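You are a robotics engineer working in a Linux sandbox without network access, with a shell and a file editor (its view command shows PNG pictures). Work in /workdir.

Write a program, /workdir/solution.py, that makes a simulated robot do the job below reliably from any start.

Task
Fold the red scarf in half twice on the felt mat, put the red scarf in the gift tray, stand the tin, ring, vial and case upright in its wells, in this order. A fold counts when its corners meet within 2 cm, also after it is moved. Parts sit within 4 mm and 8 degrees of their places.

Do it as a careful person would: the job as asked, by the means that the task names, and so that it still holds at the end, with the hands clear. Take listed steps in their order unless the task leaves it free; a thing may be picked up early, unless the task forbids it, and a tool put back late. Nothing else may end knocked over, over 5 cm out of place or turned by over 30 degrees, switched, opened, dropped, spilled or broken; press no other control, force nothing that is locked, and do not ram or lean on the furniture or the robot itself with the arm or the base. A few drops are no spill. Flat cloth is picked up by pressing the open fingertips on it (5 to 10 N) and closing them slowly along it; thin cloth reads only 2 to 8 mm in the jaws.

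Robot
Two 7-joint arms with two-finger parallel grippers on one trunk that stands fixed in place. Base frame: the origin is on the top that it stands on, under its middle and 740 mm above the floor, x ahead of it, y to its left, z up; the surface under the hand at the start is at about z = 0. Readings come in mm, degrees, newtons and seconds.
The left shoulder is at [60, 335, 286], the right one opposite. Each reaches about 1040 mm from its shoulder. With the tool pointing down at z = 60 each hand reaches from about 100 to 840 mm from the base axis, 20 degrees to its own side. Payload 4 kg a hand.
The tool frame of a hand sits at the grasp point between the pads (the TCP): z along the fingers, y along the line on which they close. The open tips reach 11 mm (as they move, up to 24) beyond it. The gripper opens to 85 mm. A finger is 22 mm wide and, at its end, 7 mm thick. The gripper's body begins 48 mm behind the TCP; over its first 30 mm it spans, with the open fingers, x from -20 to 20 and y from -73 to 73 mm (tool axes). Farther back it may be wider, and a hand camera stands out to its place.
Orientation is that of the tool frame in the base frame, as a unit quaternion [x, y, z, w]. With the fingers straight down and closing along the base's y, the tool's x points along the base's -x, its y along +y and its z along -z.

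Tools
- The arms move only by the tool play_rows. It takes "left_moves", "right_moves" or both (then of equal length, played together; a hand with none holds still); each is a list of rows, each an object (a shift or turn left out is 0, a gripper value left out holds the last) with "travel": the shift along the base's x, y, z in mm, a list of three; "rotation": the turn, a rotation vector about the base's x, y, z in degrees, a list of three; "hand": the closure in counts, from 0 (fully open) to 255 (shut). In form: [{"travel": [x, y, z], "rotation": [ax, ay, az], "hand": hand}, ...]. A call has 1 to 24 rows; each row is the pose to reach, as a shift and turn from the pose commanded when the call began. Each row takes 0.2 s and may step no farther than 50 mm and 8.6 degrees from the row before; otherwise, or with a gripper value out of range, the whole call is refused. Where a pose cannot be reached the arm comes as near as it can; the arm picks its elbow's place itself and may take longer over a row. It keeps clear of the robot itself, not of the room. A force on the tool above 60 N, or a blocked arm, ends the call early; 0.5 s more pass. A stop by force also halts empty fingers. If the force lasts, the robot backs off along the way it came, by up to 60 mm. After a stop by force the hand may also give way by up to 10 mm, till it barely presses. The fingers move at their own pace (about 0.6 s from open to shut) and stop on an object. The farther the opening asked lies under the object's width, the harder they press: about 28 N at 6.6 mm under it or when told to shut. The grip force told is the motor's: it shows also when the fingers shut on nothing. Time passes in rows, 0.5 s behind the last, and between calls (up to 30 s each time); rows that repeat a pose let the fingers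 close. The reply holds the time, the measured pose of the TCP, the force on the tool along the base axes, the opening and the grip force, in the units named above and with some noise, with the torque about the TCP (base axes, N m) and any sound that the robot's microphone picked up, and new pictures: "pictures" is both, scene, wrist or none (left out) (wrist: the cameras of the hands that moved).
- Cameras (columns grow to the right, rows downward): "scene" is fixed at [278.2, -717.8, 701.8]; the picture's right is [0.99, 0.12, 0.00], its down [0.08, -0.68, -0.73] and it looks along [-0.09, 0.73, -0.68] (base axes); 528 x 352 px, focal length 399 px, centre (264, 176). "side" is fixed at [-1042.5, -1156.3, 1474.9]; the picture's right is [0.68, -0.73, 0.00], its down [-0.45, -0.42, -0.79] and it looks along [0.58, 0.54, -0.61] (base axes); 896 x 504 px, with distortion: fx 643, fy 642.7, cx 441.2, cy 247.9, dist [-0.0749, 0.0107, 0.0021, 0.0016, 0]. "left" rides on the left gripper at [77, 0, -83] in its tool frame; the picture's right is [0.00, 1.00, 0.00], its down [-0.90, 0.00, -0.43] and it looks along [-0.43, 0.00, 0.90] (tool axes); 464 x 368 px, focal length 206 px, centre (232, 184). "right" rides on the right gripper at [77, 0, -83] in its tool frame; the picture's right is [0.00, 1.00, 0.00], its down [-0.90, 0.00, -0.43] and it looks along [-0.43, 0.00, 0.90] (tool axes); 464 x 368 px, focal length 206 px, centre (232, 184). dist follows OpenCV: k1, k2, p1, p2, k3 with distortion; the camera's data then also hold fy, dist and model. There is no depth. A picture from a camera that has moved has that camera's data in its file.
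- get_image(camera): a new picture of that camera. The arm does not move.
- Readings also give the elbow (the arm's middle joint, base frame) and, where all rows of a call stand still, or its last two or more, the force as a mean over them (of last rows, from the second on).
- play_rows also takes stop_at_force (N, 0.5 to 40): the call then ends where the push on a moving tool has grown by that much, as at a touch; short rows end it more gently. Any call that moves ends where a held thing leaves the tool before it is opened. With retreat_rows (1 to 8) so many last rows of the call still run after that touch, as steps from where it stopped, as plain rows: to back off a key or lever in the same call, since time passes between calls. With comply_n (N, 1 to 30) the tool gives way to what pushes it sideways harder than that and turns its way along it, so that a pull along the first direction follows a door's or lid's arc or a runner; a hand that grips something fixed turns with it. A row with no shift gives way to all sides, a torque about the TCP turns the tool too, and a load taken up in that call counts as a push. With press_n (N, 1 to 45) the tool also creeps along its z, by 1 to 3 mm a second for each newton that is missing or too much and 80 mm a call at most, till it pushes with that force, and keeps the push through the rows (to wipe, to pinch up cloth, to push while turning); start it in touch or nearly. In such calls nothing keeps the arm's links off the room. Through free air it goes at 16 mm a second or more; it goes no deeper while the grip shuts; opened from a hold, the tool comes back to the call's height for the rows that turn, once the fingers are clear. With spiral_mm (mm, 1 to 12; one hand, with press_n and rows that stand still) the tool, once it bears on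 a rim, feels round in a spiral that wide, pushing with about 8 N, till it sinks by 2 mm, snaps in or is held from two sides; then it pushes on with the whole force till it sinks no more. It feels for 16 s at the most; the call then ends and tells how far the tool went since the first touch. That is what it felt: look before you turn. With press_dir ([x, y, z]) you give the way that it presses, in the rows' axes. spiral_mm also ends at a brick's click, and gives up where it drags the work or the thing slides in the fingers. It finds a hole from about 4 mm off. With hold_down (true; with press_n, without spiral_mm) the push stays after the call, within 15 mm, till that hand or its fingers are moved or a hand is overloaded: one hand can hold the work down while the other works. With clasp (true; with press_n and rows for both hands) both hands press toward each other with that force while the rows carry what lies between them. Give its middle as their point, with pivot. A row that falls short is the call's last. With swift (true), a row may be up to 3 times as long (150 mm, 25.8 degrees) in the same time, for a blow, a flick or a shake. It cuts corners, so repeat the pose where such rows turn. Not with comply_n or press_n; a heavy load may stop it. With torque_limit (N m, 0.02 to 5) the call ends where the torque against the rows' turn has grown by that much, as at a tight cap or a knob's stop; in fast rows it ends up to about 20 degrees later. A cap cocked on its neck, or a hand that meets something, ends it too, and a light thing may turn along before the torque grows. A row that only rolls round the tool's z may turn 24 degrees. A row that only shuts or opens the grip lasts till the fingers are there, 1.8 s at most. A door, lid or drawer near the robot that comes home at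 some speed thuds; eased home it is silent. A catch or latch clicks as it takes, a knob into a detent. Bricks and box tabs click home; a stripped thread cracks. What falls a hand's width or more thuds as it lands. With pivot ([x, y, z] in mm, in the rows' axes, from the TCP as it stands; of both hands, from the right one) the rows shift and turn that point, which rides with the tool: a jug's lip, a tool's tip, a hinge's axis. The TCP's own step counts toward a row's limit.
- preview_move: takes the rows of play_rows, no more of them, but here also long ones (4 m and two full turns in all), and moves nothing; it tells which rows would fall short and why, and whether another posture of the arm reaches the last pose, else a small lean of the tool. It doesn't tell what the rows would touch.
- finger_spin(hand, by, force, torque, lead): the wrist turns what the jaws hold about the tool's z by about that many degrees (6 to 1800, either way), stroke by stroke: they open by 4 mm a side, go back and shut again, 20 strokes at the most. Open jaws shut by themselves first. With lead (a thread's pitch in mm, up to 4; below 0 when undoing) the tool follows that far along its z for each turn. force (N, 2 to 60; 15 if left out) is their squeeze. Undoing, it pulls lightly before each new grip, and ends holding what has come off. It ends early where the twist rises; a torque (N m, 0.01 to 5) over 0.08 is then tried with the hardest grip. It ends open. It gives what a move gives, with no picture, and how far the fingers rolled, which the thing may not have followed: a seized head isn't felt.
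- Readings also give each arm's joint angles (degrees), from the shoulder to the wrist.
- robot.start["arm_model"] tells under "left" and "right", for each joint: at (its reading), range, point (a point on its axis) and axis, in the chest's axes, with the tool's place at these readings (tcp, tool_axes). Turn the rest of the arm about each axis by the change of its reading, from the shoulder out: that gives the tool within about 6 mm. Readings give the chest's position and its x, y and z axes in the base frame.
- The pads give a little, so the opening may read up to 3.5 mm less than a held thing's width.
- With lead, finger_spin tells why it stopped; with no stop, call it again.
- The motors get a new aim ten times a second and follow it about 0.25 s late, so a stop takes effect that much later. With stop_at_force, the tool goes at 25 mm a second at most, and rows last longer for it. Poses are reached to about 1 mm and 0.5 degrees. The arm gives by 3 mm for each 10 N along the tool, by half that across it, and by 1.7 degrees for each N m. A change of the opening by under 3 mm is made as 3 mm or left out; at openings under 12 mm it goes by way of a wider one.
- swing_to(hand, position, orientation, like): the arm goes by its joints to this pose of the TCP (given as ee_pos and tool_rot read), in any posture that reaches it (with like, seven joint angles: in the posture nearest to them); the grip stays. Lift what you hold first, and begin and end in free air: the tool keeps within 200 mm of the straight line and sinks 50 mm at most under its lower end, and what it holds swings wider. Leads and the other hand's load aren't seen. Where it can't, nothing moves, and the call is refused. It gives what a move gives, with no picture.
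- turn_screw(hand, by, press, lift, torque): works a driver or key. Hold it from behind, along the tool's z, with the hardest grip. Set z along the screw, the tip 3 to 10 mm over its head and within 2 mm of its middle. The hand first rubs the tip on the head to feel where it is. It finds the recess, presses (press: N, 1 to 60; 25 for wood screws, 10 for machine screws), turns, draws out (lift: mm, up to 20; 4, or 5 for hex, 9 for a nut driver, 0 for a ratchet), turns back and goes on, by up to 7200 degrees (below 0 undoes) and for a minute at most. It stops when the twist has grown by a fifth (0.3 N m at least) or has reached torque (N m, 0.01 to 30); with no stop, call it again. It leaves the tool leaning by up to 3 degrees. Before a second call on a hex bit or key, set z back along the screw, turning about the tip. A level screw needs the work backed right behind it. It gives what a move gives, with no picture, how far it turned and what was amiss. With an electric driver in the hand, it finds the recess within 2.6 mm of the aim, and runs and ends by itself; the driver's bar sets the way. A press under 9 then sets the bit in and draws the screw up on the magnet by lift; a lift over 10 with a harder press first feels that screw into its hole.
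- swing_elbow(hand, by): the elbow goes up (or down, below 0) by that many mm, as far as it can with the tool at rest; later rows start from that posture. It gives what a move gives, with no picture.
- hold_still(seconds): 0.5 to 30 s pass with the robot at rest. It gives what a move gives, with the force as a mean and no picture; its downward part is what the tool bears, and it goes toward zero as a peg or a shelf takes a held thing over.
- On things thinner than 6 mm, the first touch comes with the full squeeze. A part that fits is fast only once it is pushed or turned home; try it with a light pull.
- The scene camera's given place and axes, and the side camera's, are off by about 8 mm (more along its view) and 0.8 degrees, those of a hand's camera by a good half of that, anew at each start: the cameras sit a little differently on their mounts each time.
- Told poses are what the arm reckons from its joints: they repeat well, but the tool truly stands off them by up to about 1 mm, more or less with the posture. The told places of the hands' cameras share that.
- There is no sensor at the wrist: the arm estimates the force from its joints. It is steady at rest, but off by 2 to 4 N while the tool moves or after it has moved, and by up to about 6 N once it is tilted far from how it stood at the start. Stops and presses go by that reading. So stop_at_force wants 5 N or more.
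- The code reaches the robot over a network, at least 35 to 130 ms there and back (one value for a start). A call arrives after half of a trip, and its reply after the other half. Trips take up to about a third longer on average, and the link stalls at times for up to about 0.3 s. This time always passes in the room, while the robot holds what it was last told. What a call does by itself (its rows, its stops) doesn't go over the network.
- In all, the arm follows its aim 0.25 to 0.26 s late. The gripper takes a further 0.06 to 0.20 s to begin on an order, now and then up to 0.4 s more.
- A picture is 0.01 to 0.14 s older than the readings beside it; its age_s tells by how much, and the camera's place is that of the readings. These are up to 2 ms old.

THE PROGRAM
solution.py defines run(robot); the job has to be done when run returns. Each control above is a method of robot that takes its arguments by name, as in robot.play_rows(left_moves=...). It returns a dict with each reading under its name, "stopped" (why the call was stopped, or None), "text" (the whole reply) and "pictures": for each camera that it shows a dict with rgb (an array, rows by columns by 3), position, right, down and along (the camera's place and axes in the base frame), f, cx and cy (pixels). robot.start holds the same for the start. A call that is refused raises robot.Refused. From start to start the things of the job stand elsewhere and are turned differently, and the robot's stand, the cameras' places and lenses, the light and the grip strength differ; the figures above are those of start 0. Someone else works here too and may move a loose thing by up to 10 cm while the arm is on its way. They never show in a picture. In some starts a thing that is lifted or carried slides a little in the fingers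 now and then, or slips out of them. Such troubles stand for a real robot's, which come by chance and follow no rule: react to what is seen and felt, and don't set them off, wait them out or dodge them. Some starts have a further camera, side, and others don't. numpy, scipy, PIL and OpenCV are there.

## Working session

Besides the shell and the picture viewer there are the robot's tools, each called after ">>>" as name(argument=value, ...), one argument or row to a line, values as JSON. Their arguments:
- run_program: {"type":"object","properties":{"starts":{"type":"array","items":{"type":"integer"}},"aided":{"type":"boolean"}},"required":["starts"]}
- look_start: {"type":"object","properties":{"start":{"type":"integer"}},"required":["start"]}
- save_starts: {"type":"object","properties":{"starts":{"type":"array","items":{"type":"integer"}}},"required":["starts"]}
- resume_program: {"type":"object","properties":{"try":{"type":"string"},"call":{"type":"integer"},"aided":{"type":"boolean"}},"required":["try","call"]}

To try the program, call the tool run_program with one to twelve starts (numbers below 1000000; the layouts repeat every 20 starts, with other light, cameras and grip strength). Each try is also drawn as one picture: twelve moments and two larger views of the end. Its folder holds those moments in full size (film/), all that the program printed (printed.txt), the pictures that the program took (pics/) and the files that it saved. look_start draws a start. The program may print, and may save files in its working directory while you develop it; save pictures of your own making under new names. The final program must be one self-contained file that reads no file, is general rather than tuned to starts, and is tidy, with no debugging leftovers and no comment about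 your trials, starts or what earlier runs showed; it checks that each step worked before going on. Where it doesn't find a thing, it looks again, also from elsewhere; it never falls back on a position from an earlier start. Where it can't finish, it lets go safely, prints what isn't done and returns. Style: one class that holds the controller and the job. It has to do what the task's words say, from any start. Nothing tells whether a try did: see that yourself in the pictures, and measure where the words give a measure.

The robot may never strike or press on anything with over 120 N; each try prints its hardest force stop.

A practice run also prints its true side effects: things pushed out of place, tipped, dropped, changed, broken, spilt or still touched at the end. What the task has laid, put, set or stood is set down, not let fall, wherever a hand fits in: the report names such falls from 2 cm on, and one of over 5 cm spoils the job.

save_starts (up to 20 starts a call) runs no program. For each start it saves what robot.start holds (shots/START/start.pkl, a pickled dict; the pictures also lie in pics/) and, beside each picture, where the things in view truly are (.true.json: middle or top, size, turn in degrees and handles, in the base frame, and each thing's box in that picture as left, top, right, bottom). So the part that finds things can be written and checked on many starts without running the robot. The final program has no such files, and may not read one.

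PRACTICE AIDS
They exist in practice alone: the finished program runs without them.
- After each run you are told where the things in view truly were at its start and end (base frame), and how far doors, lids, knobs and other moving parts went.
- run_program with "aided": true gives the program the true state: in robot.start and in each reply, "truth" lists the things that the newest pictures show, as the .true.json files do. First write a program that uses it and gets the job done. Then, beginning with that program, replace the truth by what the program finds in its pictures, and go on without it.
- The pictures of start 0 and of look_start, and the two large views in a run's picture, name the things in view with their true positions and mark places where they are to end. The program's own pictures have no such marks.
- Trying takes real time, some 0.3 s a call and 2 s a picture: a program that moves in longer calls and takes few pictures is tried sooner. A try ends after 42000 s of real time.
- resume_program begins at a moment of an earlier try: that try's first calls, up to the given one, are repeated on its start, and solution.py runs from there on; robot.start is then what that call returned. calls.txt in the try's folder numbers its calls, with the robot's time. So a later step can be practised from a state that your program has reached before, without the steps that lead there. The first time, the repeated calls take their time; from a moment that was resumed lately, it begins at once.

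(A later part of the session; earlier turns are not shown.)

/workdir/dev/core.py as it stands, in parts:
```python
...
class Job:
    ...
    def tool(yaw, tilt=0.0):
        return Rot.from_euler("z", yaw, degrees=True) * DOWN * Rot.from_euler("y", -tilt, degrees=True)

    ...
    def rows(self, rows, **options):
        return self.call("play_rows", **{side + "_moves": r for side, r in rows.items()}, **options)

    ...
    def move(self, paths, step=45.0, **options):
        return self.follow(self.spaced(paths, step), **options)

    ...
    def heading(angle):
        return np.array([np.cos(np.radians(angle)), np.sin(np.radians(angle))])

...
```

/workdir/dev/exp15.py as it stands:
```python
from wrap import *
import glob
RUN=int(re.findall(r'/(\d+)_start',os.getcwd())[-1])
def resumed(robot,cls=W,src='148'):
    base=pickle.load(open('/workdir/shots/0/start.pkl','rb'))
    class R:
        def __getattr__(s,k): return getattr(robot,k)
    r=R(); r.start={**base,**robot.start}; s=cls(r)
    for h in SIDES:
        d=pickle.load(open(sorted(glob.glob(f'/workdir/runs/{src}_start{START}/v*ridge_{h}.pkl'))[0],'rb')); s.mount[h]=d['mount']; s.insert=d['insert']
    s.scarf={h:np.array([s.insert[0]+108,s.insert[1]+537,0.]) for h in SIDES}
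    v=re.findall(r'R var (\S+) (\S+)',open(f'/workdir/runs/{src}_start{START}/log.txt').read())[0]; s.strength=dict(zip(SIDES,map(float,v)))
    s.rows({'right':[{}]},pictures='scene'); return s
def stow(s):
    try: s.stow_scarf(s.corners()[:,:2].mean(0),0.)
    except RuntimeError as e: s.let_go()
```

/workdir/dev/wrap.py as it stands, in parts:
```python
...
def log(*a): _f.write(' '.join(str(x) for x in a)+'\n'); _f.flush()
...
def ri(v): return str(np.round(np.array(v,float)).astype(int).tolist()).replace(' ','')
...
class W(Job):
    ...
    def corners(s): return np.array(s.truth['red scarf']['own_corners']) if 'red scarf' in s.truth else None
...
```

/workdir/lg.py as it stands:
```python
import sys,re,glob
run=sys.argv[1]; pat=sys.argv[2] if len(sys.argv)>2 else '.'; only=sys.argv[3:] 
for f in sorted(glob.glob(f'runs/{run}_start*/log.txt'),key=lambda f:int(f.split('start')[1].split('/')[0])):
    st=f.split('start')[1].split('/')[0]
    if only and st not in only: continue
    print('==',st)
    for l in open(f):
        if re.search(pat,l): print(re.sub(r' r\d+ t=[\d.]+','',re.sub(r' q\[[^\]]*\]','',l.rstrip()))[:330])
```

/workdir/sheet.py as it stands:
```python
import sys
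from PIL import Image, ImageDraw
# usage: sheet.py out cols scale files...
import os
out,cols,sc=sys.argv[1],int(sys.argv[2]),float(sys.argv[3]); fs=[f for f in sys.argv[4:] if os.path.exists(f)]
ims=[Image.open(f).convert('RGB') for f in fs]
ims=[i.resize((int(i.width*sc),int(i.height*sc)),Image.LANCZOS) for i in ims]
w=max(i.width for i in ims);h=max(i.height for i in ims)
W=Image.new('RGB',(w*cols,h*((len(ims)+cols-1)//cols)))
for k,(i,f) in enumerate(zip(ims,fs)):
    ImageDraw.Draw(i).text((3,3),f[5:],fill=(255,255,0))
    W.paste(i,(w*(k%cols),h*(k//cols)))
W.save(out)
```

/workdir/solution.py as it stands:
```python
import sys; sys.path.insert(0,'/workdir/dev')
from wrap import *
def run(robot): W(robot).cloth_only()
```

```bash
cd /workdir; cp dev/core.py dev/core_185.py; python3 lg.py 185 'raise_edge|take_corners|open_edge' 85 | cut -c1-260; python3 sheet.py /tmp/s.png 3 1.3 runs/185_start85/v*open_edge*.png runs/185_start85/v*outline*.png runs/185_start85/v*raise_edge*.png runs/185_start82/v*raise_edge*.png runs/185_start86/v*raise_edge*.png runs/185_start92/v*raise_edge*.png; ls runs/185_start85/*.png
```

```text
== 85
[53 open_edge ] l[307.4,161.5,130.5] F[0,1,3] w21.6 g0
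[54 open_edge ] l[329.4,405.3,199.6] F[-1,-2,2] w21.6 g0
[57 raise_edge ] r[451.2,5.2,129.7] F[0,-1,-2] w84.9 g0
[58 raise_edge ] l[310.4,157.7,93.2] F[0,2,1] w61.6 g0
[59 raise_edge ] l[309.3,158.9,24.5] F[1,1,2] w61.6 g0 S[[459,137,5],[459,153,4],[461,148,4],[461,145,5]] top27 op0.25
[60 raise_edge ] l[309.9,158.2,22.4] F[-1,0,8] w62.1 g2 S[[459,137,5],[459,153,4],[461,148,4],[461,145,5]] top26 op0.25
[61 raise_edge ] l[336.8,158.3,28.6] F[-4,-1,10] w5.5 g0 S[[456,134,5],[458,153,4],[461,148,4],[461,145,4]] top38 op0.23
[63 raise_edge ] l[360.5,180.5,104.7] F[-3,0,1] w2.1 g42 S[[435,144,4],[441,151,3],[439,145,3],[440,151,4]] top109 op0.17
[64 raise_edge ] r[450.9,5.6,129.7] F[0,-1,-2] w84.9 g0
[65 take_corners ] r[417.9,143.2,41.0] F[1,-1,3] w66.0 g0 S[[435,145,4],[441,151,3],[439,145,3],[440,151,4]] top109 op0.17
[66 take_corners ] r[424.9,143.8,37.8] F[-4,-5,10] w0.0 g34 S[[433,146,4],[440,151,3],[438,145,4],[440,152,4]] top109 op0.17
runs/185_start85/film.png
runs/185_start85/v007_survey_left.png
runs/185_start85/v008_survey_right.png
runs/185_start85/v011_study_scarf_left.png
runs/185_start85/v013_study_scarf_left.png
runs/185_start85/v015_study_scarf_left.png
runs/185_start85/v017_study_scarf_left.png
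runs/185_start85/v020_study_scarf_right.png
runs/185_start85/v022_study_scarf_right.png
runs/185_start85/v024_study_scarf_right.png
runs/185_start85/v026_study_scarf_right.png
runs/185_start85/v034_ridge_left.png
runs/185_start85/v035_ridge_right.png
runs/185_start85/v045_outline_from_right.png
runs/185_start85/v056_outline_from_right.png
runs/185_start85/v064_raise_edge_right.png
```

View /tmp/s.png

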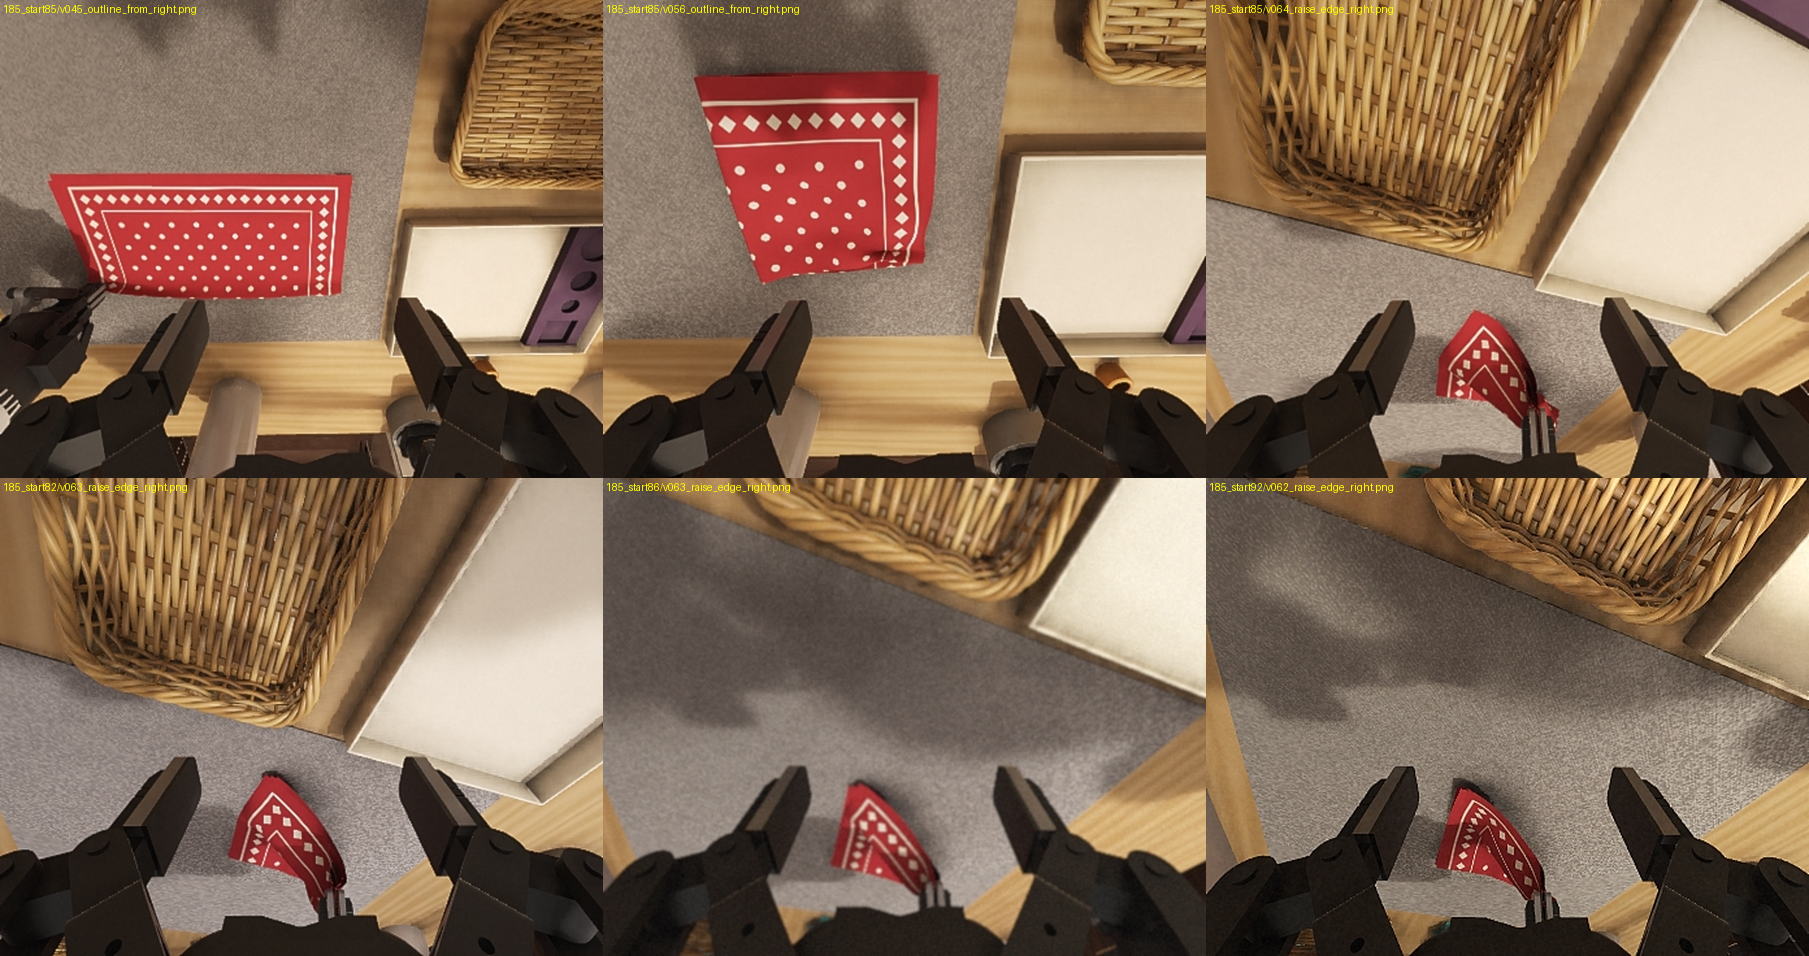

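```bash
cd /workdir && cat > dev/exp18.py <<'EOF'
from exp15 import *
def tips(s,name):
    C=s.corners(); D=max(np.linalg.norm(C[i]-C[j]) for i in range(4) for j in range(i))
    log('R',name,ri(np.c_[C[:,:2]-s.ref,C[:,2]]),'max',round(D),'F',ri(s.now['left_contact_force']))
def go(s,d,turn=None,step=10.,**k):
    r=s.ori('left') if turn is None else Rot.from_rotvec(np.radians(turn))*s.ori('left')
    s.move({'left':[(s.pos('left')+d,r)]},step=step,**k); tips(s,ri(d)+('' if turn is None else ri(turn)))
def run(robot):
    s=resumed(robot,src='185'); s.ref=s.corners()[2,:2]; tips(s,'start')
    exec(open('/tmp/variant').read())
EOF
cat > /tmp/variant <<'EOF'
for k in range(5): go(s,[0,0,6])
EOF
printf "import sys; sys.path.insert(0,'/workdir/dev')\nfrom exp18 import *\n" > solution.py
```

```text
(no output)
```

>>> resume_program(
  try="185_start85",
  call=64,
  aided=true,
)

```text
start 85: the program ran to its end; ended at 150 s after 6 calls; force stops 0; side effects: neckerchief is still touched; picture: runs/186_start85/film.png
truly, at the start (base frame, mm): red scarf middle [400.0, 353.0, 3.0], its own corners [[220.0, 533.0, 3.0], [220.0, 173.0, 3.0], [580.0, 173.0, 3.0], [580.0, 533.0, 3.0]], 100% lying open; felt mat top [460.0, 373.0, 3.0], turned 90.0 degrees; gift tray top [292.0, -37.0, 4.0], turned 90.0 degrees; hair pin tin middle [571.0, -369.0, 13.0], turned -5.0 degrees; wooden scarf ring middle [125.0, -100.0, 13.0], turned -146.0 degrees; glitter vial middle [258.0, -361.0, 21.0], turned -35.0 degrees; brooch case middle [419.0, -350.0, 15.0], turned 14.0 degrees; small wicker basket middle [527.0, -110.0, 20.0], turned -92.0 degrees; gift tray middle [292.0, -77.0, 15.0], turned -90.0 degrees; bare hair stick middle [232.0, -446.0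, 22.0], turned -90.0 degrees; bare hair stick middle [232.0, -484.0, 22.0], turned -90.0 degrees; stick rest middle [210.0, -485.0, 11.0], turned -90.0 degrees
truly, at the end (base frame, mm): red scarf middle [368.0, 224.0, 55.0], its own corners [[406.0, 147.0, 8.0], [407.0, 142.0, 4.0], [404.0, 138.0, 6.0], [406.0, 146.0, 6.0]], 15% lying open; felt mat top [460.0, 373.0, 3.0], turned 90.0 degrees; gift tray top [292.0, -37.0, 4.0], turned 90.0 degrees; hair pin tin middle [571.0, -369.0, 13.0], turned -5.0 degrees; wooden scarf ring middle [125.0, -100.0, 13.0], turned -146.0 degrees; glitter vial middle [258.0, -361.0, 21.0], turned -35.0 degrees; brooch case middle [419.0, -350.0, 15.0], turned 14.0 degrees; small wicker basket middle [527.0, -110.0, 20.0], turned -92.0 degrees; gift tray middle [292.0, -77.0, 15.0], turned -90.0 degrees
```

```bash
cd /workdir && cat > /tmp/variant <<'EOF'
for k in range(5): go(s,[0,7,4])
EOF
```

```text
(no output)
```

>>> resume_program(
  try="185_start85",
  call=64,
  aided=true,
)

```text
start 85: the program ran to its end; ended at 149 s after 6 calls; force stops 0; side effects: neckerchief is still touched; picture: runs/187_start85/film.png
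truly, at the start (base frame, mm): red scarf middle [400.0, 353.0, 3.0], its own corners [[220.0, 533.0, 3.0], [220.0, 173.0, 3.0], [580.0, 173.0, 3.0], [580.0, 533.0, 3.0]], 100% lying open; felt mat top [460.0, 373.0, 3.0], turned 90.0 degrees; gift tray top [292.0, -37.0, 4.0], turned 90.0 degrees; hair pin tin middle [571.0, -369.0, 13.0], turned -5.0 degrees; wooden scarf ring middle [125.0, -100.0, 13.0], turned -146.0 degrees; glitter vial middle [258.0, -361.0, 21.0], turned -35.0 degrees; brooch case middle [419.0, -350.0, 15.0], turned 14.0 degrees; small wicker basket middle [527.0, -110.0, 20.0], turned -92.0 degrees; gift tray middle [292.0, -77.0, 15.0], turned -90.0 degrees; bare hair stick middle [232.0, -446.0, 22.0], turned -90.0 degrees; bare hair stick middle [232.0, -484.0, 22.0], turned -90.0 degrees; stick rest middle [210.0, -485.0, 11.0], turned -90.0 degrees
truly, at the end (base frame, mm): red scarf middle [375.0, 251.0, 46.0], its own corners [[408.0, 173.0, 4.0], [399.0, 163.0, 3.0], [397.0, 160.0, 4.0], [405.0, 170.0, 4.0]], 15% lying open; felt mat top [460.0, 373.0, 3.0], turned 90.0 degrees; gift tray top [292.0, -37.0, 4.0], turned 90.0 degrees; hair pin tin middle [571.0, -369.0, 13.0], turned -5.0 degrees; wooden scarf ring middle [125.0, -100.0, 13.0], turned -146.0 degrees; glitter vial middle [258.0, -361.0, 21.0], turned -35.0 degrees; brooch case middle [419.0, -350.0, 15.0], turned 14.0 degrees; small wicker basket middle [527.0, -110.0, 20.0], turned -92.0 degrees; gift tray middle [292.0, -77.0, 15.0], turned -90.0 degrees
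```

```bash
cd /workdir && cat > /tmp/variant <<'EOF'
for k in range(5): go(s,[6,3,6])
EOF
```

```text
(no output)
```

>>> resume_program(
  try="185_start85",
  call=64,
  aided=true,
)

```text
start 85: the program ran to its end; ended at 149 s after 6 calls; force stops 0; side effects: neckerchief is still touched; picture: runs/188_start85/film.png
truly, at the start (base frame, mm): red scarf middle [400.0, 353.0, 3.0], its own corners [[220.0, 533.0, 3.0], [220.0, 173.0, 3.0], [580.0, 173.0, 3.0], [580.0, 533.0, 3.0]], 100% lying open; felt mat top [460.0, 373.0, 3.0], turned 90.0 degrees; gift tray top [292.0, -37.0, 4.0], turned 90.0 degrees; hair pin tin middle [571.0, -369.0, 13.0], turned -5.0 degrees; wooden scarf ring middle [125.0, -100.0, 13.0], turned -146.0 degrees; glitter vial middle [258.0, -361.0, 21.0], turned -35.0 degrees; brooch case middle [419.0, -350.0, 15.0], turned 14.0 degrees; small wicker basket middle [527.0, -110.0, 20.0], turned -92.0 degrees; gift tray middle [292.0, -77.0, 15.0], turned -90.0 degrees; bare hair stick middle [232.0, -446.0, 22.0], turned -90.0 degrees; bare hair stick middle [232.0, -484.0, 22.0], turned -90.0 degrees; stick rest middle [210.0, -485.0, 11.0], turned -90.0 degrees
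truly, at the end (base frame, mm): red scarf middle [393.0, 238.0, 55.0], its own corners [[437.0, 163.0, 8.0], [435.0, 153.0, 8.0], [433.0, 150.0, 9.0], [437.0, 161.0, 7.0]], 15% lying open; felt mat top [460.0, 373.0, 3.0], turned 90.0 degrees; gift tray top [292.0, -37.0, 4.0], turned 90.0 degrees; hair pin tin middle [571.0, -369.0, 13.0], turned -5.0 degrees; wooden scarf ring middle [125.0, -100.0, 13.0], turned -146.0 degrees; glitter vial middle [258.0, -361.0, 21.0], turned -35.0 degrees; brooch case middle [419.0, -350.0, 15.0], turned 14.0 degrees; small wicker basket middle [527.0, -110.0, 20.0], turned -92.0 degrees; gift tray middle [292.0, -77.0, 15.0], turned -90.0 degrees
```

```bash
cd /workdir && for r in 186 187 188; do python3 lg.py $r '^R'; done
```

```text
== 85
R start [[-4,0,4],[2,6,3],[0,0,3],[1,6,4]] max 9 F [-2,0,0]
R [0,0,6] [[-10,-1,4],[-3,5,3],[-5,0,3],[-3,6,4]] max 10 F [0,1,2]
R [0,0,6] [[-15,0,5],[-9,4,3],[-12,-1,3],[-10,5,4]] max 7 F [-1,0,1]
R [0,0,6] [[-21,-1,5],[-15,2,3],[-18,-3,4],[-16,4,4]] max 7 F [-2,1,1]
R [0,0,6] [[-27,1,6],[-24,-1,3],[-27,-6,4],[-25,2,5]] max 8 F [-1,0,0]
R [0,0,6] [[-33,2,8],[-32,-3,4],[-35,-7,5],[-33,1,6]] max 10 F [-2,2,2]
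== 85
R start [[-4,0,4],[2,6,3],[0,0,3],[1,6,4]] max 9 F [-2,0,0]
R [0,7,4] [[-10,3,4],[-5,7,3],[-7,1,4],[-5,9,4]] max 8 F [1,0,3]
R [0,7,4] [[-16,8,4],[-14,9,3],[-16,4,4],[-12,13,4]] max 10 F [-2,0,1]
R [0,7,4] [[-22,12,5],[-21,11,3],[-24,7,4],[-18,17,4]] max 12 F [0,1,2]
R [0,7,4] [[-27,20,4],[-30,14,3],[-33,11,4],[-26,20,4]] max 11 F [-2,1,1]
R [0,7,4] [[-31,28,4],[-40,18,3],[-42,15,4],[-34,25,4]] max 17 F [-1,-1,1]
== 85
R start [[-4,0,4],[2,6,3],[0,0,3],[1,6,4]] max 9 F [-2,0,0]
R [6,3,6] [[-4,2,4],[1,6,3],[-1,0,4],[1,8,4]] max 8 F [1,2,3]
R [6,3,6] [[-3,5,5],[0,6,3],[-2,1,4],[2,11,4]] max 11 F [-2,-1,1]
R [6,3,6] [[-4,8,5],[-3,7,3],[-5,2,4],[0,13,4]] max 12 F [-1,2,2]
R [6,3,6] [[-3,15,5],[-4,8,4],[-6,4,6],[-2,15,4]] max 12 F [-2,1,1]
R [6,3,6] [[-2,18,8],[-4,8,8],[-6,5,9],[-2,16,7]] max 14 F [-1,-2,1]
```

```bash
cd /workdir && cat >> dev/exp18.py <<'EOF'
def peel(s,ext=16,top=63,b=225,yaw=17,tilt=12,n=6,arm=None,pic=False):
    start=s.pos('left'); outward=np.r_[s.heading(b),0]; C=s.corners()[:,:2]; c=np.r_[C[:,0].max(),C[:,1].min(),0]
    arm=arm or (start-c)@outward; log('R arm',round(arm),ri(start-c))
    for f in np.linspace(0,1,n+1)[1:]:
        s.move({'left':[(start+(arm+ext*f)*(s.heading(top*f)@[outward,UP])-arm*outward,s.tool(270.+yaw*f,tilt*f))]},step=15.); tips(s,ri(s.pos('left')-start))
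    s.rows({'right':[{}]},pictures='both')
EOF
echo "peel(s)" > /tmp/variant
```

```text
(no output)
```

>>> resume_program(
  try="185_start85",
  call=62,
  aided=true,
)

```text
start 85: the program ran to its end; ended at 150 s after 8 calls; force stops 0; side effects: neckerchief is still touched; picture: runs/189_start85/film.png
truly, at the start (base frame, mm): red scarf middle [400.0, 353.0, 3.0], its own corners [[220.0, 533.0, 3.0], [220.0, 173.0, 3.0], [580.0, 173.0, 3.0], [580.0, 533.0, 3.0]], 100% lying open; felt mat top [460.0, 373.0, 3.0], turned 90.0 degrees; gift tray top [292.0, -37.0, 4.0], turned 90.0 degrees; hair pin tin middle [571.0, -369.0, 13.0], turned -5.0 degrees; wooden scarf ring middle [125.0, -100.0, 13.0], turned -146.0 degrees; glitter vial middle [258.0, -361.0, 21.0], turned -35.0 degrees; brooch case middle [419.0, -350.0, 15.0], turned 14.0 degrees; small wicker basket middle [527.0, -110.0, 20.0], turned -92.0 degrees; gift tray middle [292.0, -77.0, 15.0], turned -90.0 degrees; bare hair stick middle [232.0, -446.0, 22.0], turned -90.0 degrees; bare hair stick middle [232.0, -484.0, 22.0], turned -90.0 degrees; stick rest middle [210.0, -485.0, 11.0], turned -90.0 degrees
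truly, at the end (base frame, mm): red scarf middle [378.0, 232.0, 37.0], its own corners [[434.0, 145.0, 4.0], [438.0, 149.0, 3.0], [437.0, 143.0, 3.0], [438.0, 152.0, 4.0]], 18% lying open; felt mat top [460.0, 373.0, 3.0], turned 90.0 degrees; gift tray top [292.0, -37.0, 4.0], turned 90.0 degrees; hair pin tin middle [571.0, -369.0, 13.0], turned -5.0 degrees; wooden scarf ring middle [125.0, -100.0, 13.0], turned -146.0 degrees; glitter vial middle [258.0, -361.0, 21.0], turned -35.0 degrees; brooch case middle [419.0, -350.0, 15.0], turned 14.0 degrees; small wicker basket middle [527.0, -110.0, 20.0], turned -92.0 degrees; gift tray middle [292.0, -77.0, 15.0], turned -90.0 degrees
```

```bash
cd /workdir && echo "peel(s,ext=4)" > /tmp/variant
```

```text
(no output)
```

>>> resume_program(
  try="185_start85",
  call=62,
  aided=true,
)

```text
start 85: the program ran to its end; ended at 149 s after 8 calls; force stops 0; side effects: neckerchief is still touched; picture: runs/190_start85/film.png
truly, at the start (base frame, mm): red scarf middle [400.0, 353.0, 3.0], its own corners [[220.0, 533.0, 3.0], [220.0, 173.0, 3.0], [580.0, 173.0, 3.0], [580.0, 533.0, 3.0]], 100% lying open; felt mat top [460.0, 373.0, 3.0], turned 90.0 degrees; gift tray top [292.0, -37.0, 4.0], turned 90.0 degrees; hair pin tin middle [571.0, -369.0, 13.0], turned -5.0 degrees; wooden scarf ring middle [125.0, -100.0, 13.0], turned -146.0 degrees; glitter vial middle [258.0, -361.0, 21.0], turned -35.0 degrees; brooch case middle [419.0, -350.0, 15.0], turned 14.0 degrees; small wicker basket middle [527.0, -110.0, 20.0], turned -92.0 degrees; gift tray middle [292.0, -77.0, 15.0], turned -90.0 degrees; bare hair stick middle [232.0, -446.0, 22.0], turned -90.0 degrees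; bare hair stick middle [232.0, -484.0, 22.0], turned -90.0 degrees; stick rest middle [210.0, -485.0, 11.0], turned -90.0 degrees
truly, at the end (base frame, mm): red scarf middle [383.0, 236.0, 32.0], its own corners [[453.0, 149.0, 10.0], [453.0, 152.0, 9.0], [453.0, 146.0, 11.0], [454.0, 155.0, 9.0]], 19% lying open; felt mat top [460.0, 373.0, 3.0], turned 90.0 degrees; gift tray top [292.0, -37.0, 4.0], turned 90.0 degrees; hair pin tin middle [571.0, -369.0, 13.0], turned -5.0 degrees; wooden scarf ring middle [125.0, -100.0, 13.0], turned -146.0 degrees; glitter vial middle [258.0, -361.0, 21.0], turned -35.0 degrees; brooch case middle [419.0, -350.0, 15.0], turned 14.0 degrees; small wicker basket middle [527.0, -110.0, 20.0], turned -92.0 degrees; gift tray middle [292.0, -77.0, 15.0], turned -90.0 degrees
```

```bash
cd /workdir && for r in 189 190; do python3 lg.py $r '^R'; done
```

```text
== 85
R start [[-4,-13,5],[-3,5,4],[0,0,4],[0,-3,4]] max 18 F [-4,0,7]
R arm 71 [-124,23,28]
R [-2,0,11] [[-8,-15,5],[-5,3,4],[-4,-4,4],[-7,-6,4]] max 18 F [0,-1,1]
R [0,-1,27] [[-11,-15,5],[-7,1,4],[-7,-5,5],[-10,-7,5]] max 17 F [0,-1,1]
R [3,3,42] [[-16,-14,5],[-11,0,4],[-11,-6,4],[-14,-5,5]] max 15 F [0,1,2]
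R [7,7,54] [[-21,-13,4],[-16,0,4],[-16,-7,4],[-18,-4,5]] max 14 F [-2,1,0]
R [14,14,67] [[-25,-9,4],[-19,0,3],[-20,-6,4],[-21,-1,4]] max 11 F [-1,2,2]
R [22,23,78] [[-27,-3,4],[-23,1,3],[-24,-5,3],[-23,4,4]] max 9 F [-2,1,2]
== 85
R start [[-4,-13,5],[-3,5,4],[0,0,4],[0,-3,4]] max 18 F [-4,0,7]
R arm 71 [-124,23,28]
R [0,1,12] [[-7,-13,5],[-4,4,4],[-3,-2,4],[-5,-5,4]] max 17 F [0,-1,0]
R [2,2,24] [[-7,-12,5],[-4,4,4],[-4,-3,5],[-6,-4,5]] max 16 F [0,2,1]
R [6,6,39] [[-10,-11,5],[-7,3,4],[-6,-3,4],[-9,-3,5]] max 14 F [-2,0,2]
R [11,12,49] [[-12,-9,5],[-8,3,4],[-8,-3,5],[-9,-1,5]] max 13 F [0,1,2]
R [19,18,59] [[-11,-4,6],[-8,3,5],[-8,-3,6],[-8,3,6]] max 8 F [-1,-1,1]
R [26,26,67] [[-8,1,10],[-8,4,9],[-8,-2,10],[-7,7,9]] max 9 F [0,2,1]
```

```bash
cd /workdir && echo "peel(s,ext=6,top=84,n=8,yaw=23,tilt=16)" > /tmp/variant; python3 lg.py 185 'raise_edge' 86 82 | cut -c1-60
```

```text
== 82
[56 raise_edge ] r[462.2,-182.5,129.5] F[-1,0,0] w85.2 g0
[57 raise_edge ] l[312.7,-37.9,93.5] F[0,-1,-1] w61.5 g0
[58 raise_edge ] l[313.0,-37.6,23.6] F[0,-1,1] w61.5 g0 S[[4
[59 raise_edge ] l[313.2,-37.9,22.1] F[-1,1,8] w62.1 g2 S[[4
[60 raise_edge ] l[340.1,-38.8,28.2] F[-2,1,7] w5.3 g0 S[[46
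[62 raise_edge ] l[367.5,-10.0,112.9] F[-1,0,1] w2.0 g41 S[[
[63 raise_edge ] r[462.1,-182.8,129.4] F[0,0,0] w85.2 g0 S[[
== 86
[56 raise_edge ] r[463.7,-262.0,130.1] F[-1,1,-1] w85.2 g0
[57 raise_edge ] l[316.9,-111.3,94.3] F[0,-1,1] w61.6 g0
[58 raise_edge ] l[316.7,-113.2,23.6] F[2,-2,0] w61.6 g0 S[[
[59 raise_edge ] l[317.3,-113.2,22.2] F[0,1,8] w62.4 g2
[60 raise_edge ] l[343.6,-114.2,28.5] F[-3,0,7] w6.0 g0 S[[4
[62 raise_edge ] l[369.7,-87.6,107.3] F[2,-3,-1] w2.0 g34 S[
[63 raise_edge ] r[463.7,-262.0,130.2] F[-2,0,-1] w85.2 g0 S
```

>>> resume_program(
  try="185_start85",
  call=62,
  aided=true,
)

```text
start 85: the program ran to its end; ended at 150 s after 10 calls; force stops 0; side effects: neckerchief is still touched; picture: runs/191_start85/film.png
truly, at the start (base frame, mm): red scarf middle [400.0, 353.0, 3.0], its own corners [[220.0, 533.0, 3.0], [220.0, 173.0, 3.0], [580.0, 173.0, 3.0], [580.0, 533.0, 3.0]], 100% lying open; felt mat top [460.0, 373.0, 3.0], turned 90.0 degrees; gift tray top [292.0, -37.0, 4.0], turned 90.0 degrees; hair pin tin middle [571.0, -369.0, 13.0], turned -5.0 degrees; wooden scarf ring middle [125.0, -100.0, 13.0], turned -146.0 degrees; glitter vial middle [258.0, -361.0, 21.0], turned -35.0 degrees; brooch case middle [419.0, -350.0, 15.0], turned 14.0 degrees; small wicker basket middle [527.0, -110.0, 20.0], turned -92.0 degrees; gift tray middle [292.0, -77.0, 15.0], turned -90.0 degrees; bare hair stick middle [232.0, -446.0, 22.0], turned -90.0 degrees; bare hair stick middle [232.0, -484.0, 22.0], turned -90.0 degrees; stick rest middle [210.0, -485.0, 11.0], turned -90.0 degrees
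truly, at the end (base frame, mm): red scarf middle [389.0, 243.0, 35.0], its own corners [[457.0, 160.0, 14.0], [453.0, 153.0, 15.0], [454.0, 148.0, 18.0], [454.0, 161.0, 13.0]], 17% lying open; felt mat top [460.0, 373.0, 3.0], turned 90.0 degrees; gift tray top [292.0, -37.0, 4.0], turned 90.0 degrees; hair pin tin middle [571.0, -369.0, 13.0], turned -5.0 degrees; wooden scarf ring middle [125.0, -100.0, 13.0], turned -146.0 degrees; glitter vial middle [258.0, -361.0, 21.0], turned -35.0 degrees; brooch case middle [419.0, -350.0, 15.0], turned 14.0 degrees; small wicker basket middle [527.0, -110.0, 20.0], turned -92.0 degrees; gift tray middle [292.0, -77.0, 15.0], turned -90.0 degrees
```

>>> resume_program(
  try="185_start82",
  call=61,
  aided=true,
)

```text
start 82: the program ran to its end; ended at 139 s after 10 calls; force stops 0; side effects: neckerchief is still touched; picture: runs/192_start82/film.png
truly, at the start (base frame, mm): red scarf middle [400.0, 153.0, 3.0], its own corners [[220.0, 333.0, 3.0], [220.0, -27.0, 3.0], [580.0, -27.0, 3.0], [580.0, 333.0, 3.0]], 100% lying open; felt mat top [460.0, 173.0, 3.0], turned 90.0 degrees; gift tray top [292.0, -238.0, 4.0], turned 90.0 degrees; hair pin tin middle [545.0, -533.0, 13.0], turned -57.0 degrees; wooden scarf ring middle [162.0, -542.0, 13.0], turned -142.0 degrees; glitter vial middle [369.0, -502.0, 21.0], turned 82.0 degrees; brooch case middle [301.0, -531.0, 15.0], turned -171.0 degrees; small wicker basket middle [531.0, -291.0, 20.0], turned -88.0 degrees; bare hair stick middle [232.0, -647.0, 22.0], turned -90.0 degrees; gift tray middle [292.0, -278.0, 15.0], turned -90.0 degrees; hair stick pattern card middle [619.0, -845.0, 133.0], turned -90.0 degrees; bare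 hair stick middle [232.0, -685.0, 22.0], turned -90.0 degrees; stick rest middle [210.0, -685.0, 11.0], turned -90.0 degrees; bare hair stick middle [232.0, -723.0, 22.0], turned -90.0 degrees
truly, at the end (base frame, mm): red scarf middle [395.0, 44.0, 35.0], its own corners [[465.0, -40.0, 7.0], [456.0, -54.0, 11.0], [455.0, -58.0, 19.0], [455.0, -43.0, 12.0]], 17% lying open; felt mat top [460.0, 173.0, 3.0], turned 90.0 degrees; gift tray top [292.0, -238.0, 4.0], turned 90.0 degrees; hair pin tin middle [545.0, -533.0, 13.0], turned -57.0 degrees; wooden scarf ring middle [162.0, -542.0, 13.0], turned -142.0 degrees; glitter vial middle [369.0, -502.0, 21.0], turned 82.0 degrees; brooch case middle [301.0, -531.0, 15.0], turned -171.0 degrees; small wicker basket middle [531.0, -291.0, 20.0], turned -88.0 degrees; gift tray middle [292.0, -278.0, 15.0], turned -90.0 degrees
```

>>> resume_program(
  try="185_start86",
  call=61,
  aided=true,
)

```text
start 86: the program ran to its end; ended at 136 s after 10 calls; force stops 0; side effects: neckerchief is still touched; picture: runs/193_start86/film.png
truly, at the start (base frame, mm): red scarf middle [400.0, -47.0, 3.0], its own corners [[220.0, 133.0, 3.0], [220.0, -227.0, 3.0], [580.0, -227.0, 3.0], [580.0, 133.0, 3.0]], 100% lying open; felt mat top [460.0, -27.0, 3.0], turned 90.0 degrees; gift tray top [292.0, -438.0, 4.0], turned 90.0 degrees; hair pin tin middle [269.0, -767.0, 13.0], turned 86.0 degrees; wooden scarf ring middle [412.0, -722.0, 13.0], turned 141.0 degrees; glitter vial middle [91.0, -730.0, 21.0], turned -140.0 degrees; brooch case middle [123.0, -661.0, 15.0], turned 90.0 degrees; bare hair stick middle [232.0, -847.0, 22.0], turned -90.0 degrees; bare hair stick middle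 [232.0, -885.0, 22.0], turned -90.0 degrees; stick rest middle [210.0, -885.0, 11.0], turned -90.0 degrees; bare hair stick middle [232.0, -923.0, 22.0], turned -90.0 degrees; spacer bead middle [160.0, -1030.0, 8.0], turned -90.0 degrees; pearl bead middle [210.0, -1030.0, 11.0], turned -90.0 degrees; pearl bead middle [260.0, -1030.0, 11.0], turned -90.0 degrees; bead tray middle [210.0, -1130.0, 5.0], turned -90.0 degrees; gift tray middle [292.0, -478.0, 15.0], turned -90.0 degrees
truly, at the end (base frame, mm): red scarf middle [398.0, -26.0, 33.0], its own corners [[473.0, -116.0, 11.0], [475.0, -109.0, 5.0], [476.0, -113.0, 9.0], [464.0, -118.0, 14.0]], 16% lying open; felt mat top [460.0, -27.0, 3.0], turned 90.0 degrees; gift tray top [292.0, -438.0, 4.0], turned 90.0 degrees; hair pin tin middle [269.0, -767.0, 13.0], turned 86.0 degrees; wooden scarf ring middle [412.0, -722.0, 13.0], turned 141.0 degrees; glitter vial middle [91.0, -730.0, 21.0], turned -140.0 degrees; brooch case middle [123.0, -661.0, 15.0], turned 90.0 degrees; small wicker basket middle [496.0, -487.0, 20.0], turned -90.0 degrees; gift tray middle [292.0, -478.0, 15.0], turned -90.0 degrees; folded teal t-shirt middle [345.0, 368.0, 31.0], turned -89.0 degrees
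```

```bash
cd /workdir && for r in 191 192 193; do python3 lg.py $r '^R'; done
```

```text
== 85
R start [[-4,-13,5],[-3,5,4],[0,0,4],[0,-3,4]] max 18 F [-4,0,7]
R arm 71 [-124,23,28]
R [0,1,10] [[-7,-13,5],[-4,4,4],[-3,-2,4],[-5,-5,4]] max 17 F [-2,-1,1]
R [2,2,27] [[-8,-13,5],[-5,3,4],[-4,-3,5],[-7,-4,5]] max 16 F [-1,0,1]
R [7,6,38] [[-10,-11,5],[-7,3,4],[-6,-3,4],[-8,-3,5]] max 14 F [-2,0,2]
R [11,12,50] [[-14,-10,4],[-9,3,3],[-9,-3,4],[-11,-2,4]] max 14 F [-1,0,2]
R [18,18,60] [[-13,-5,6],[-9,3,5],[-10,-3,6],[-10,2,6]] max 9 F [-2,-1,1]
R [26,26,67] [[-9,1,10],[-9,3,8],[-9,-2,10],[-8,6,9]] max 8 F [-1,2,1]
R [35,35,73] [[-5,7,12],[-8,4,12],[-7,-1,14],[-7,9,11]] max 10 F [-2,1,2]
R [44,44,76] [[-4,12,14],[-8,5,15],[-7,0,18],[-7,13,13]] max 14 F [-2,0,1]
== 82
R start [[-2,-11,4],[-1,4,3],[0,0,4],[-2,-3,4]] max 15 F [-3,-1,6]
R arm 77 [-129,20,28]
R [1,1,11] [[-3,-13,4],[-12,-6,3],[-12,-11,4],[-13,-12,4]] max 11 F [1,-2,1]
R [3,3,28] [[-4,-13,5],[-13,-8,3],[-13,-13,4],[-14,-12,5]] max 10 F [-1,0,0]
R [7,6,41] [[-5,-12,5],[-13,-8,4],[-14,-14,5],[-15,-12,6]] max 10 F [0,0,0]
R [13,13,54] [[-6,-10,5],[-12,-8,4],[-15,-14,6],[-16,-10,6]] max 10 F [1,0,0]
R [20,19,64] [[-6,-7,6],[-12,-8,6],[-15,-13,9],[-16,-7,8]] max 11 F [-1,0,0]
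R [28,29,73] [[-4,-1,7],[-12,-8,8],[-14,-13,13],[-14,-2,10]] max 17 F [-1,-1,1]
R [38,38,79] [[-4,4,6],[-13,-8,9],[-14,-12,15],[-14,1,10]] max 21 F [-1,-1,0]
R [48,48,83] [[-4,7,7],[-13,-7,11],[-14,-11,19],[-14,4,12]] max 24 F [-1,0,0]
== 86
R start [[-7,-22,3],[0,4,3],[0,0,4],[-8,-16,3]] max 27 F [-1,-1,6]
R arm 75 [-127,21,28]
R [0,2,8] [[-7,-21,4],[1,5,3],[1,0,4],[-8,-15,4]] max 27 F [0,0,-2]
R [3,3,28] [[-7,-21,4],[2,4,3],[2,-1,3],[-9,-16,4]] max 27 F [2,-3,-1]
R [7,7,40] [[-6,-18,5],[3,4,3],[2,-1,3],[-10,-15,5]] max 24 F [0,-2,-2]
R [12,12,53] [[-6,-16,6],[3,4,4],[2,-1,5],[-11,-14,7]] max 23 F [2,-3,-2]
R [19,19,63] [[-4,-12,10],[3,4,4],[3,0,7],[-10,-11,11]] max 21 F [2,-4,-2]
R [28,28,71] [[-2,-9,10],[3,4,4],[3,0,7],[-9,-10,11]] max 20 F [0,-2,-2]
R [36,37,77] [[-2,-5,12],[3,5,5],[4,0,9],[-8,-7,14]] max 19 F [0,-1,-3]
R [48,47,81] [[1,-3,11],[3,4,5],[4,0,9],[-8,-5,14]] max 17 F [1,-2,-1]
```

```bash
cd /workdir && cat > /tmp/variant <<'EOF'
peel(s,ext=3,top=63,n=3)
for k in range(4): go(s,[0,0,5])
EOF
```

```text
(no output)
```

>>> resume_program(
  try="185_start85",
  call=62,
  aided=true,
)

```text
start 85: the program ran to its end; ended at 150 s after 9 calls; force stops 0; side effects: neckerchief is still touched; picture: runs/194_start85/film.png
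truly, at the start (base frame, mm): red scarf middle [400.0, 353.0, 3.0], its own corners [[220.0, 533.0, 3.0], [220.0, 173.0, 3.0], [580.0, 173.0, 3.0], [580.0, 533.0, 3.0]], 100% lying open; felt mat top [460.0, 373.0, 3.0], turned 90.0 degrees; gift tray top [292.0, -37.0, 4.0], turned 90.0 degrees; hair pin tin middle [571.0, -369.0, 13.0], turned -5.0 degrees; wooden scarf ring middle [125.0, -100.0, 13.0], turned -146.0 degrees; glitter vial middle [258.0, -361.0, 21.0], turned -35.0 degrees; brooch case middle [419.0, -350.0, 15.0], turned 14.0 degrees; small wicker basket middle [527.0, -110.0, 20.0], turned -92.0 degrees; gift tray middle [292.0, -77.0, 15.0], turned -90.0 degrees; bare hair stick middle [232.0, -446.0, 22.0], turned -90.0 degrees; bare hair stick middle [232.0, -484.0, 22.0], turned -90.0 degrees; stick rest middle [210.0, -485.0, 11.0], turned -90.0 degrees
truly, at the end (base frame, mm): red scarf middle [378.0, 233.0, 42.0], its own corners [[430.0, 146.0, 5.0], [436.0, 149.0, 3.0], [434.0, 145.0, 4.0], [437.0, 152.0, 4.0]], 17% lying open; felt mat top [460.0, 373.0, 3.0], turned 90.0 degrees; gift tray top [292.0, -37.0, 4.0], turned 90.0 degrees; hair pin tin middle [571.0, -369.0, 13.0], turned -5.0 degrees; wooden scarf ring middle [125.0, -100.0, 13.0], turned -146.0 degrees; glitter vial middle [258.0, -361.0, 21.0], turned -35.0 degrees; brooch case middle [419.0, -350.0, 15.0], turned 14.0 degrees; small wicker basket middle [527.0, -110.0, 20.0], turned -92.0 degrees; gift tray middle [292.0, -77.0, 15.0], turned -90.0 degrees
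```

>>> resume_program(
  try="185_start82",
  call=61,
  aided=true,
)

```text
start 82: the program ran to its end; ended at 139 s after 9 calls; force stops 0; side effects: neckerchief is still touched; picture: runs/195_start82/film.png
truly, at the start (base frame, mm): red scarf middle [400.0, 153.0, 3.0], its own corners [[220.0, 333.0, 3.0], [220.0, -27.0, 3.0], [580.0, -27.0, 3.0], [580.0, 333.0, 3.0]], 100% lying open; felt mat top [460.0, 173.0, 3.0], turned 90.0 degrees; gift tray top [292.0, -238.0, 4.0], turned 90.0 degrees; hair pin tin middle [545.0, -533.0, 13.0], turned -57.0 degrees; wooden scarf ring middle [162.0, -542.0, 13.0], turned -142.0 degrees; glitter vial middle [369.0, -502.0, 21.0], turned 82.0 degrees; brooch case middle [301.0, -531.0, 15.0], turned -171.0 degrees; small wicker basket middle [531.0, -291.0, 20.0], turned -88.0 degrees; bare hair stick middle [232.0, -647.0, 22.0], turned -90.0 degrees; gift tray middle [292.0, -278.0, 15.0], turned -90.0 degrees; hair stick pattern card middle [619.0, -845.0, 133.0], turned -90.0 degrees; bare hair stick middle [232.0, -685.0, 22.0], turned -90.0 degrees; stick rest middle [210.0, -685.0, 11.0], turned -90.0 degrees; bare hair stick middle [232.0, -723.0, 22.0], turned -90.0 degrees
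truly, at the end (base frame, mm): red scarf middle [387.0, 36.0, 44.0], its own corners [[453.0, -51.0, 10.0], [451.0, -55.0, 11.0], [445.0, -62.0, 17.0], [446.0, -51.0, 13.0]], 18% lying open; felt mat top [460.0, 173.0, 3.0], turned 90.0 degrees; gift tray top [292.0, -238.0, 4.0], turned 90.0 degrees; hair pin tin middle [545.0, -533.0, 13.0], turned -57.0 degrees; wooden scarf ring middle [162.0, -542.0, 13.0], turned -142.0 degrees; glitter vial middle [369.0, -502.0, 21.0], turned 82.0 degrees; brooch case middle [301.0, -531.0, 15.0], turned -171.0 degrees; small wicker basket middle [531.0, -291.0, 20.0], turned -88.0 degrees; gift tray middle [292.0, -278.0, 15.0], turned -90.0 degrees
```

>>> resume_program(
  try="185_start86",
  call=61,
  aided=true,
)

```text
start 86: the program ran to its end; ended at 136 s after 9 calls; force stops 0; side effects: neckerchief is still touched; picture: runs/196_start86/film.png
truly, at the start (base frame, mm): red scarf middle [400.0, -47.0, 3.0], its own corners [[220.0, 133.0, 3.0], [220.0, -227.0, 3.0], [580.0, -227.0, 3.0], [580.0, 133.0, 3.0]], 100% lying open; felt mat top [460.0, -27.0, 3.0], turned 90.0 degrees; gift tray top [292.0, -438.0, 4.0], turned 90.0 degrees; hair pin tin middle [269.0, -767.0, 13.0], turned 86.0 degrees; wooden scarf ring middle [412.0, -722.0, 13.0], turned 141.0 degrees; glitter vial middle [91.0, -730.0, 21.0], turned -140.0 degrees; brooch case middle [123.0, -661.0, 15.0], turned 90.0 degrees; bare hair stick middle [232.0, -847.0, 22.0], turned -90.0 degrees; bare hair stick middle [232.0, -885.0, 22.0], turned -90.0 degrees; stick rest middle [210.0, -885.0, 11.0], turned -90.0 degrees; bare hair stick middle [232.0, -923.0, 22.0], turned -90.0 degrees; spacer bead middle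 [160.0, -1030.0, 8.0], turned -90.0 degrees; pearl bead middle [210.0, -1030.0, 11.0], turned -90.0 degrees; pearl bead middle [260.0, -1030.0, 11.0], turned -90.0 degrees; bead tray middle [210.0, -1130.0, 5.0], turned -90.0 degrees; gift tray middle [292.0, -478.0, 15.0], turned -90.0 degrees
truly, at the end (base frame, mm): red scarf middle [390.0, -34.0, 41.0], its own corners [[459.0, -127.0, 17.0], [468.0, -113.0, 8.0], [466.0, -118.0, 12.0], [453.0, -126.0, 18.0]], 18% lying open; felt mat top [460.0, -27.0, 3.0], turned 90.0 degrees; gift tray top [292.0, -438.0, 4.0], turned 90.0 degrees; hair pin tin middle [269.0, -767.0, 13.0], turned 86.0 degrees; wooden scarf ring middle [412.0, -722.0, 13.0], turned 141.0 degrees; glitter vial middle [91.0, -730.0, 21.0], turned -140.0 degrees; brooch case middle [123.0, -661.0, 15.0], turned 90.0 degrees; small wicker basket middle [496.0, -487.0, 20.0], turned -90.0 degrees; gift tray middle [292.0, -478.0, 15.0], turned -90.0 degrees
```

```bash
cd /workdir && for r in 194 195 196; do python3 lg.py $r '^R'; done
```

```text
== 85
R start [[-4,-13,5],[-3,5,4],[0,0,4],[0,-3,4]] max 18 F [-4,0,7]
R arm 71 [-124,23,28]
R [2,3,23] [[-8,-12,5],[-5,4,4],[-4,-2,5],[-6,-4,5]] max 16 F [-1,1,0]
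R [12,12,50] [[-12,-9,4],[-7,4,4],[-7,-2,4],[-10,-1,4]] max 14 F [-2,0,2]
R [27,26,66] [[-10,0,6],[-8,4,5],[-8,0,5],[-7,6,5]] max 7 F [-1,1,2]
R [0,0,5] [[-11,1,6],[-9,4,5],[-10,0,6],[-8,7,5]] max 7 F [-1,1,2]
R [0,0,5] [[-17,0,5],[-13,4,4],[-14,-1,4],[-13,7,4]] max 8 F [-1,0,0]
R [0,0,5] [[-24,-2,5],[-19,2,3],[-21,-2,4],[-19,5,4]] max 9 F [0,2,1]
R [0,0,5] [[-31,-2,5],[-25,1,3],[-27,-3,4],[-25,4,4]] max 9 F [0,2,2]
== 82
R start [[-2,-11,4],[-1,4,3],[0,0,4],[-2,-3,4]] max 15 F [-3,-1,7]
R arm 77 [-129,20,28]
R [4,4,24] [[-3,-10,4],[-8,-3,3],[-12,-10,4],[-12,-9,4]] max 9 F [-1,-1,1]
R [12,14,54] [[-4,-8,5],[-7,-3,4],[-13,-11,6],[-14,-8,6]] max 10 F [0,-1,0]
R [29,29,72] [[-2,1,6],[-7,-3,6],[-12,-10,11],[-11,0,9]] max 16 F [-1,-1,0]
R [0,0,5] [[-3,1,7],[-7,-2,8],[-12,-10,13],[-12,0,10]] max 15 F [0,-1,1]
R [0,0,5] [[-6,0,8],[-9,-3,9],[-15,-11,14],[-15,0,11]] max 15 F [0,-1,0]
R [0,0,5] [[-12,-2,9],[-14,-6,10],[-20,-13,15],[-19,-2,12]] max 15 F [0,0,-1]
R [0,0,5] [[-16,-4,10],[-18,-8,11],[-24,-15,17],[-23,-4,14]] max 15 F [-2,-1,1]
== 86
R start [[-7,-22,3],[0,4,3],[0,0,4],[-8,-16,3]] max 27 F [-1,-1,6]
R arm 75 [-127,21,28]
R [2,4,22] [[-6,-18,4],[1,5,3],[1,0,4],[-9,-14,4]] max 24 F [0,-2,-2]
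R [13,13,52] [[-5,-14,6],[3,5,3],[3,0,4],[-10,-12,6]] max 22 F [1,-3,-2]
R [28,27,70] [[-2,-9,8],[3,5,4],[4,0,5],[-9,-9,9]] max 19 F [0,-3,-1]
R [0,0,5] [[-3,-9,11],[3,5,4],[3,0,7],[-10,-9,12]] max 21 F [0,-2,-2]
R [0,0,5] [[-5,-9,14],[2,4,5],[2,0,10],[-12,-9,15]] max 22 F [0,0,-3]
R [0,0,5] [[-8,-11,16],[0,2,8],[-1,-2,12],[-15,-11,17]] max 22 F [1,-1,-2]
R [0,0,5] [[-13,-14,17],[-4,0,8],[-6,-5,12],[-19,-13,18]] max 22 F [0,-2,-2]
```

```bash
cd /workdir && cat > /tmp/variant <<'EOF'
for k in range(5): go(s,[7,6,0],[0,0,3])
EOF
```

```text
(no output)
```

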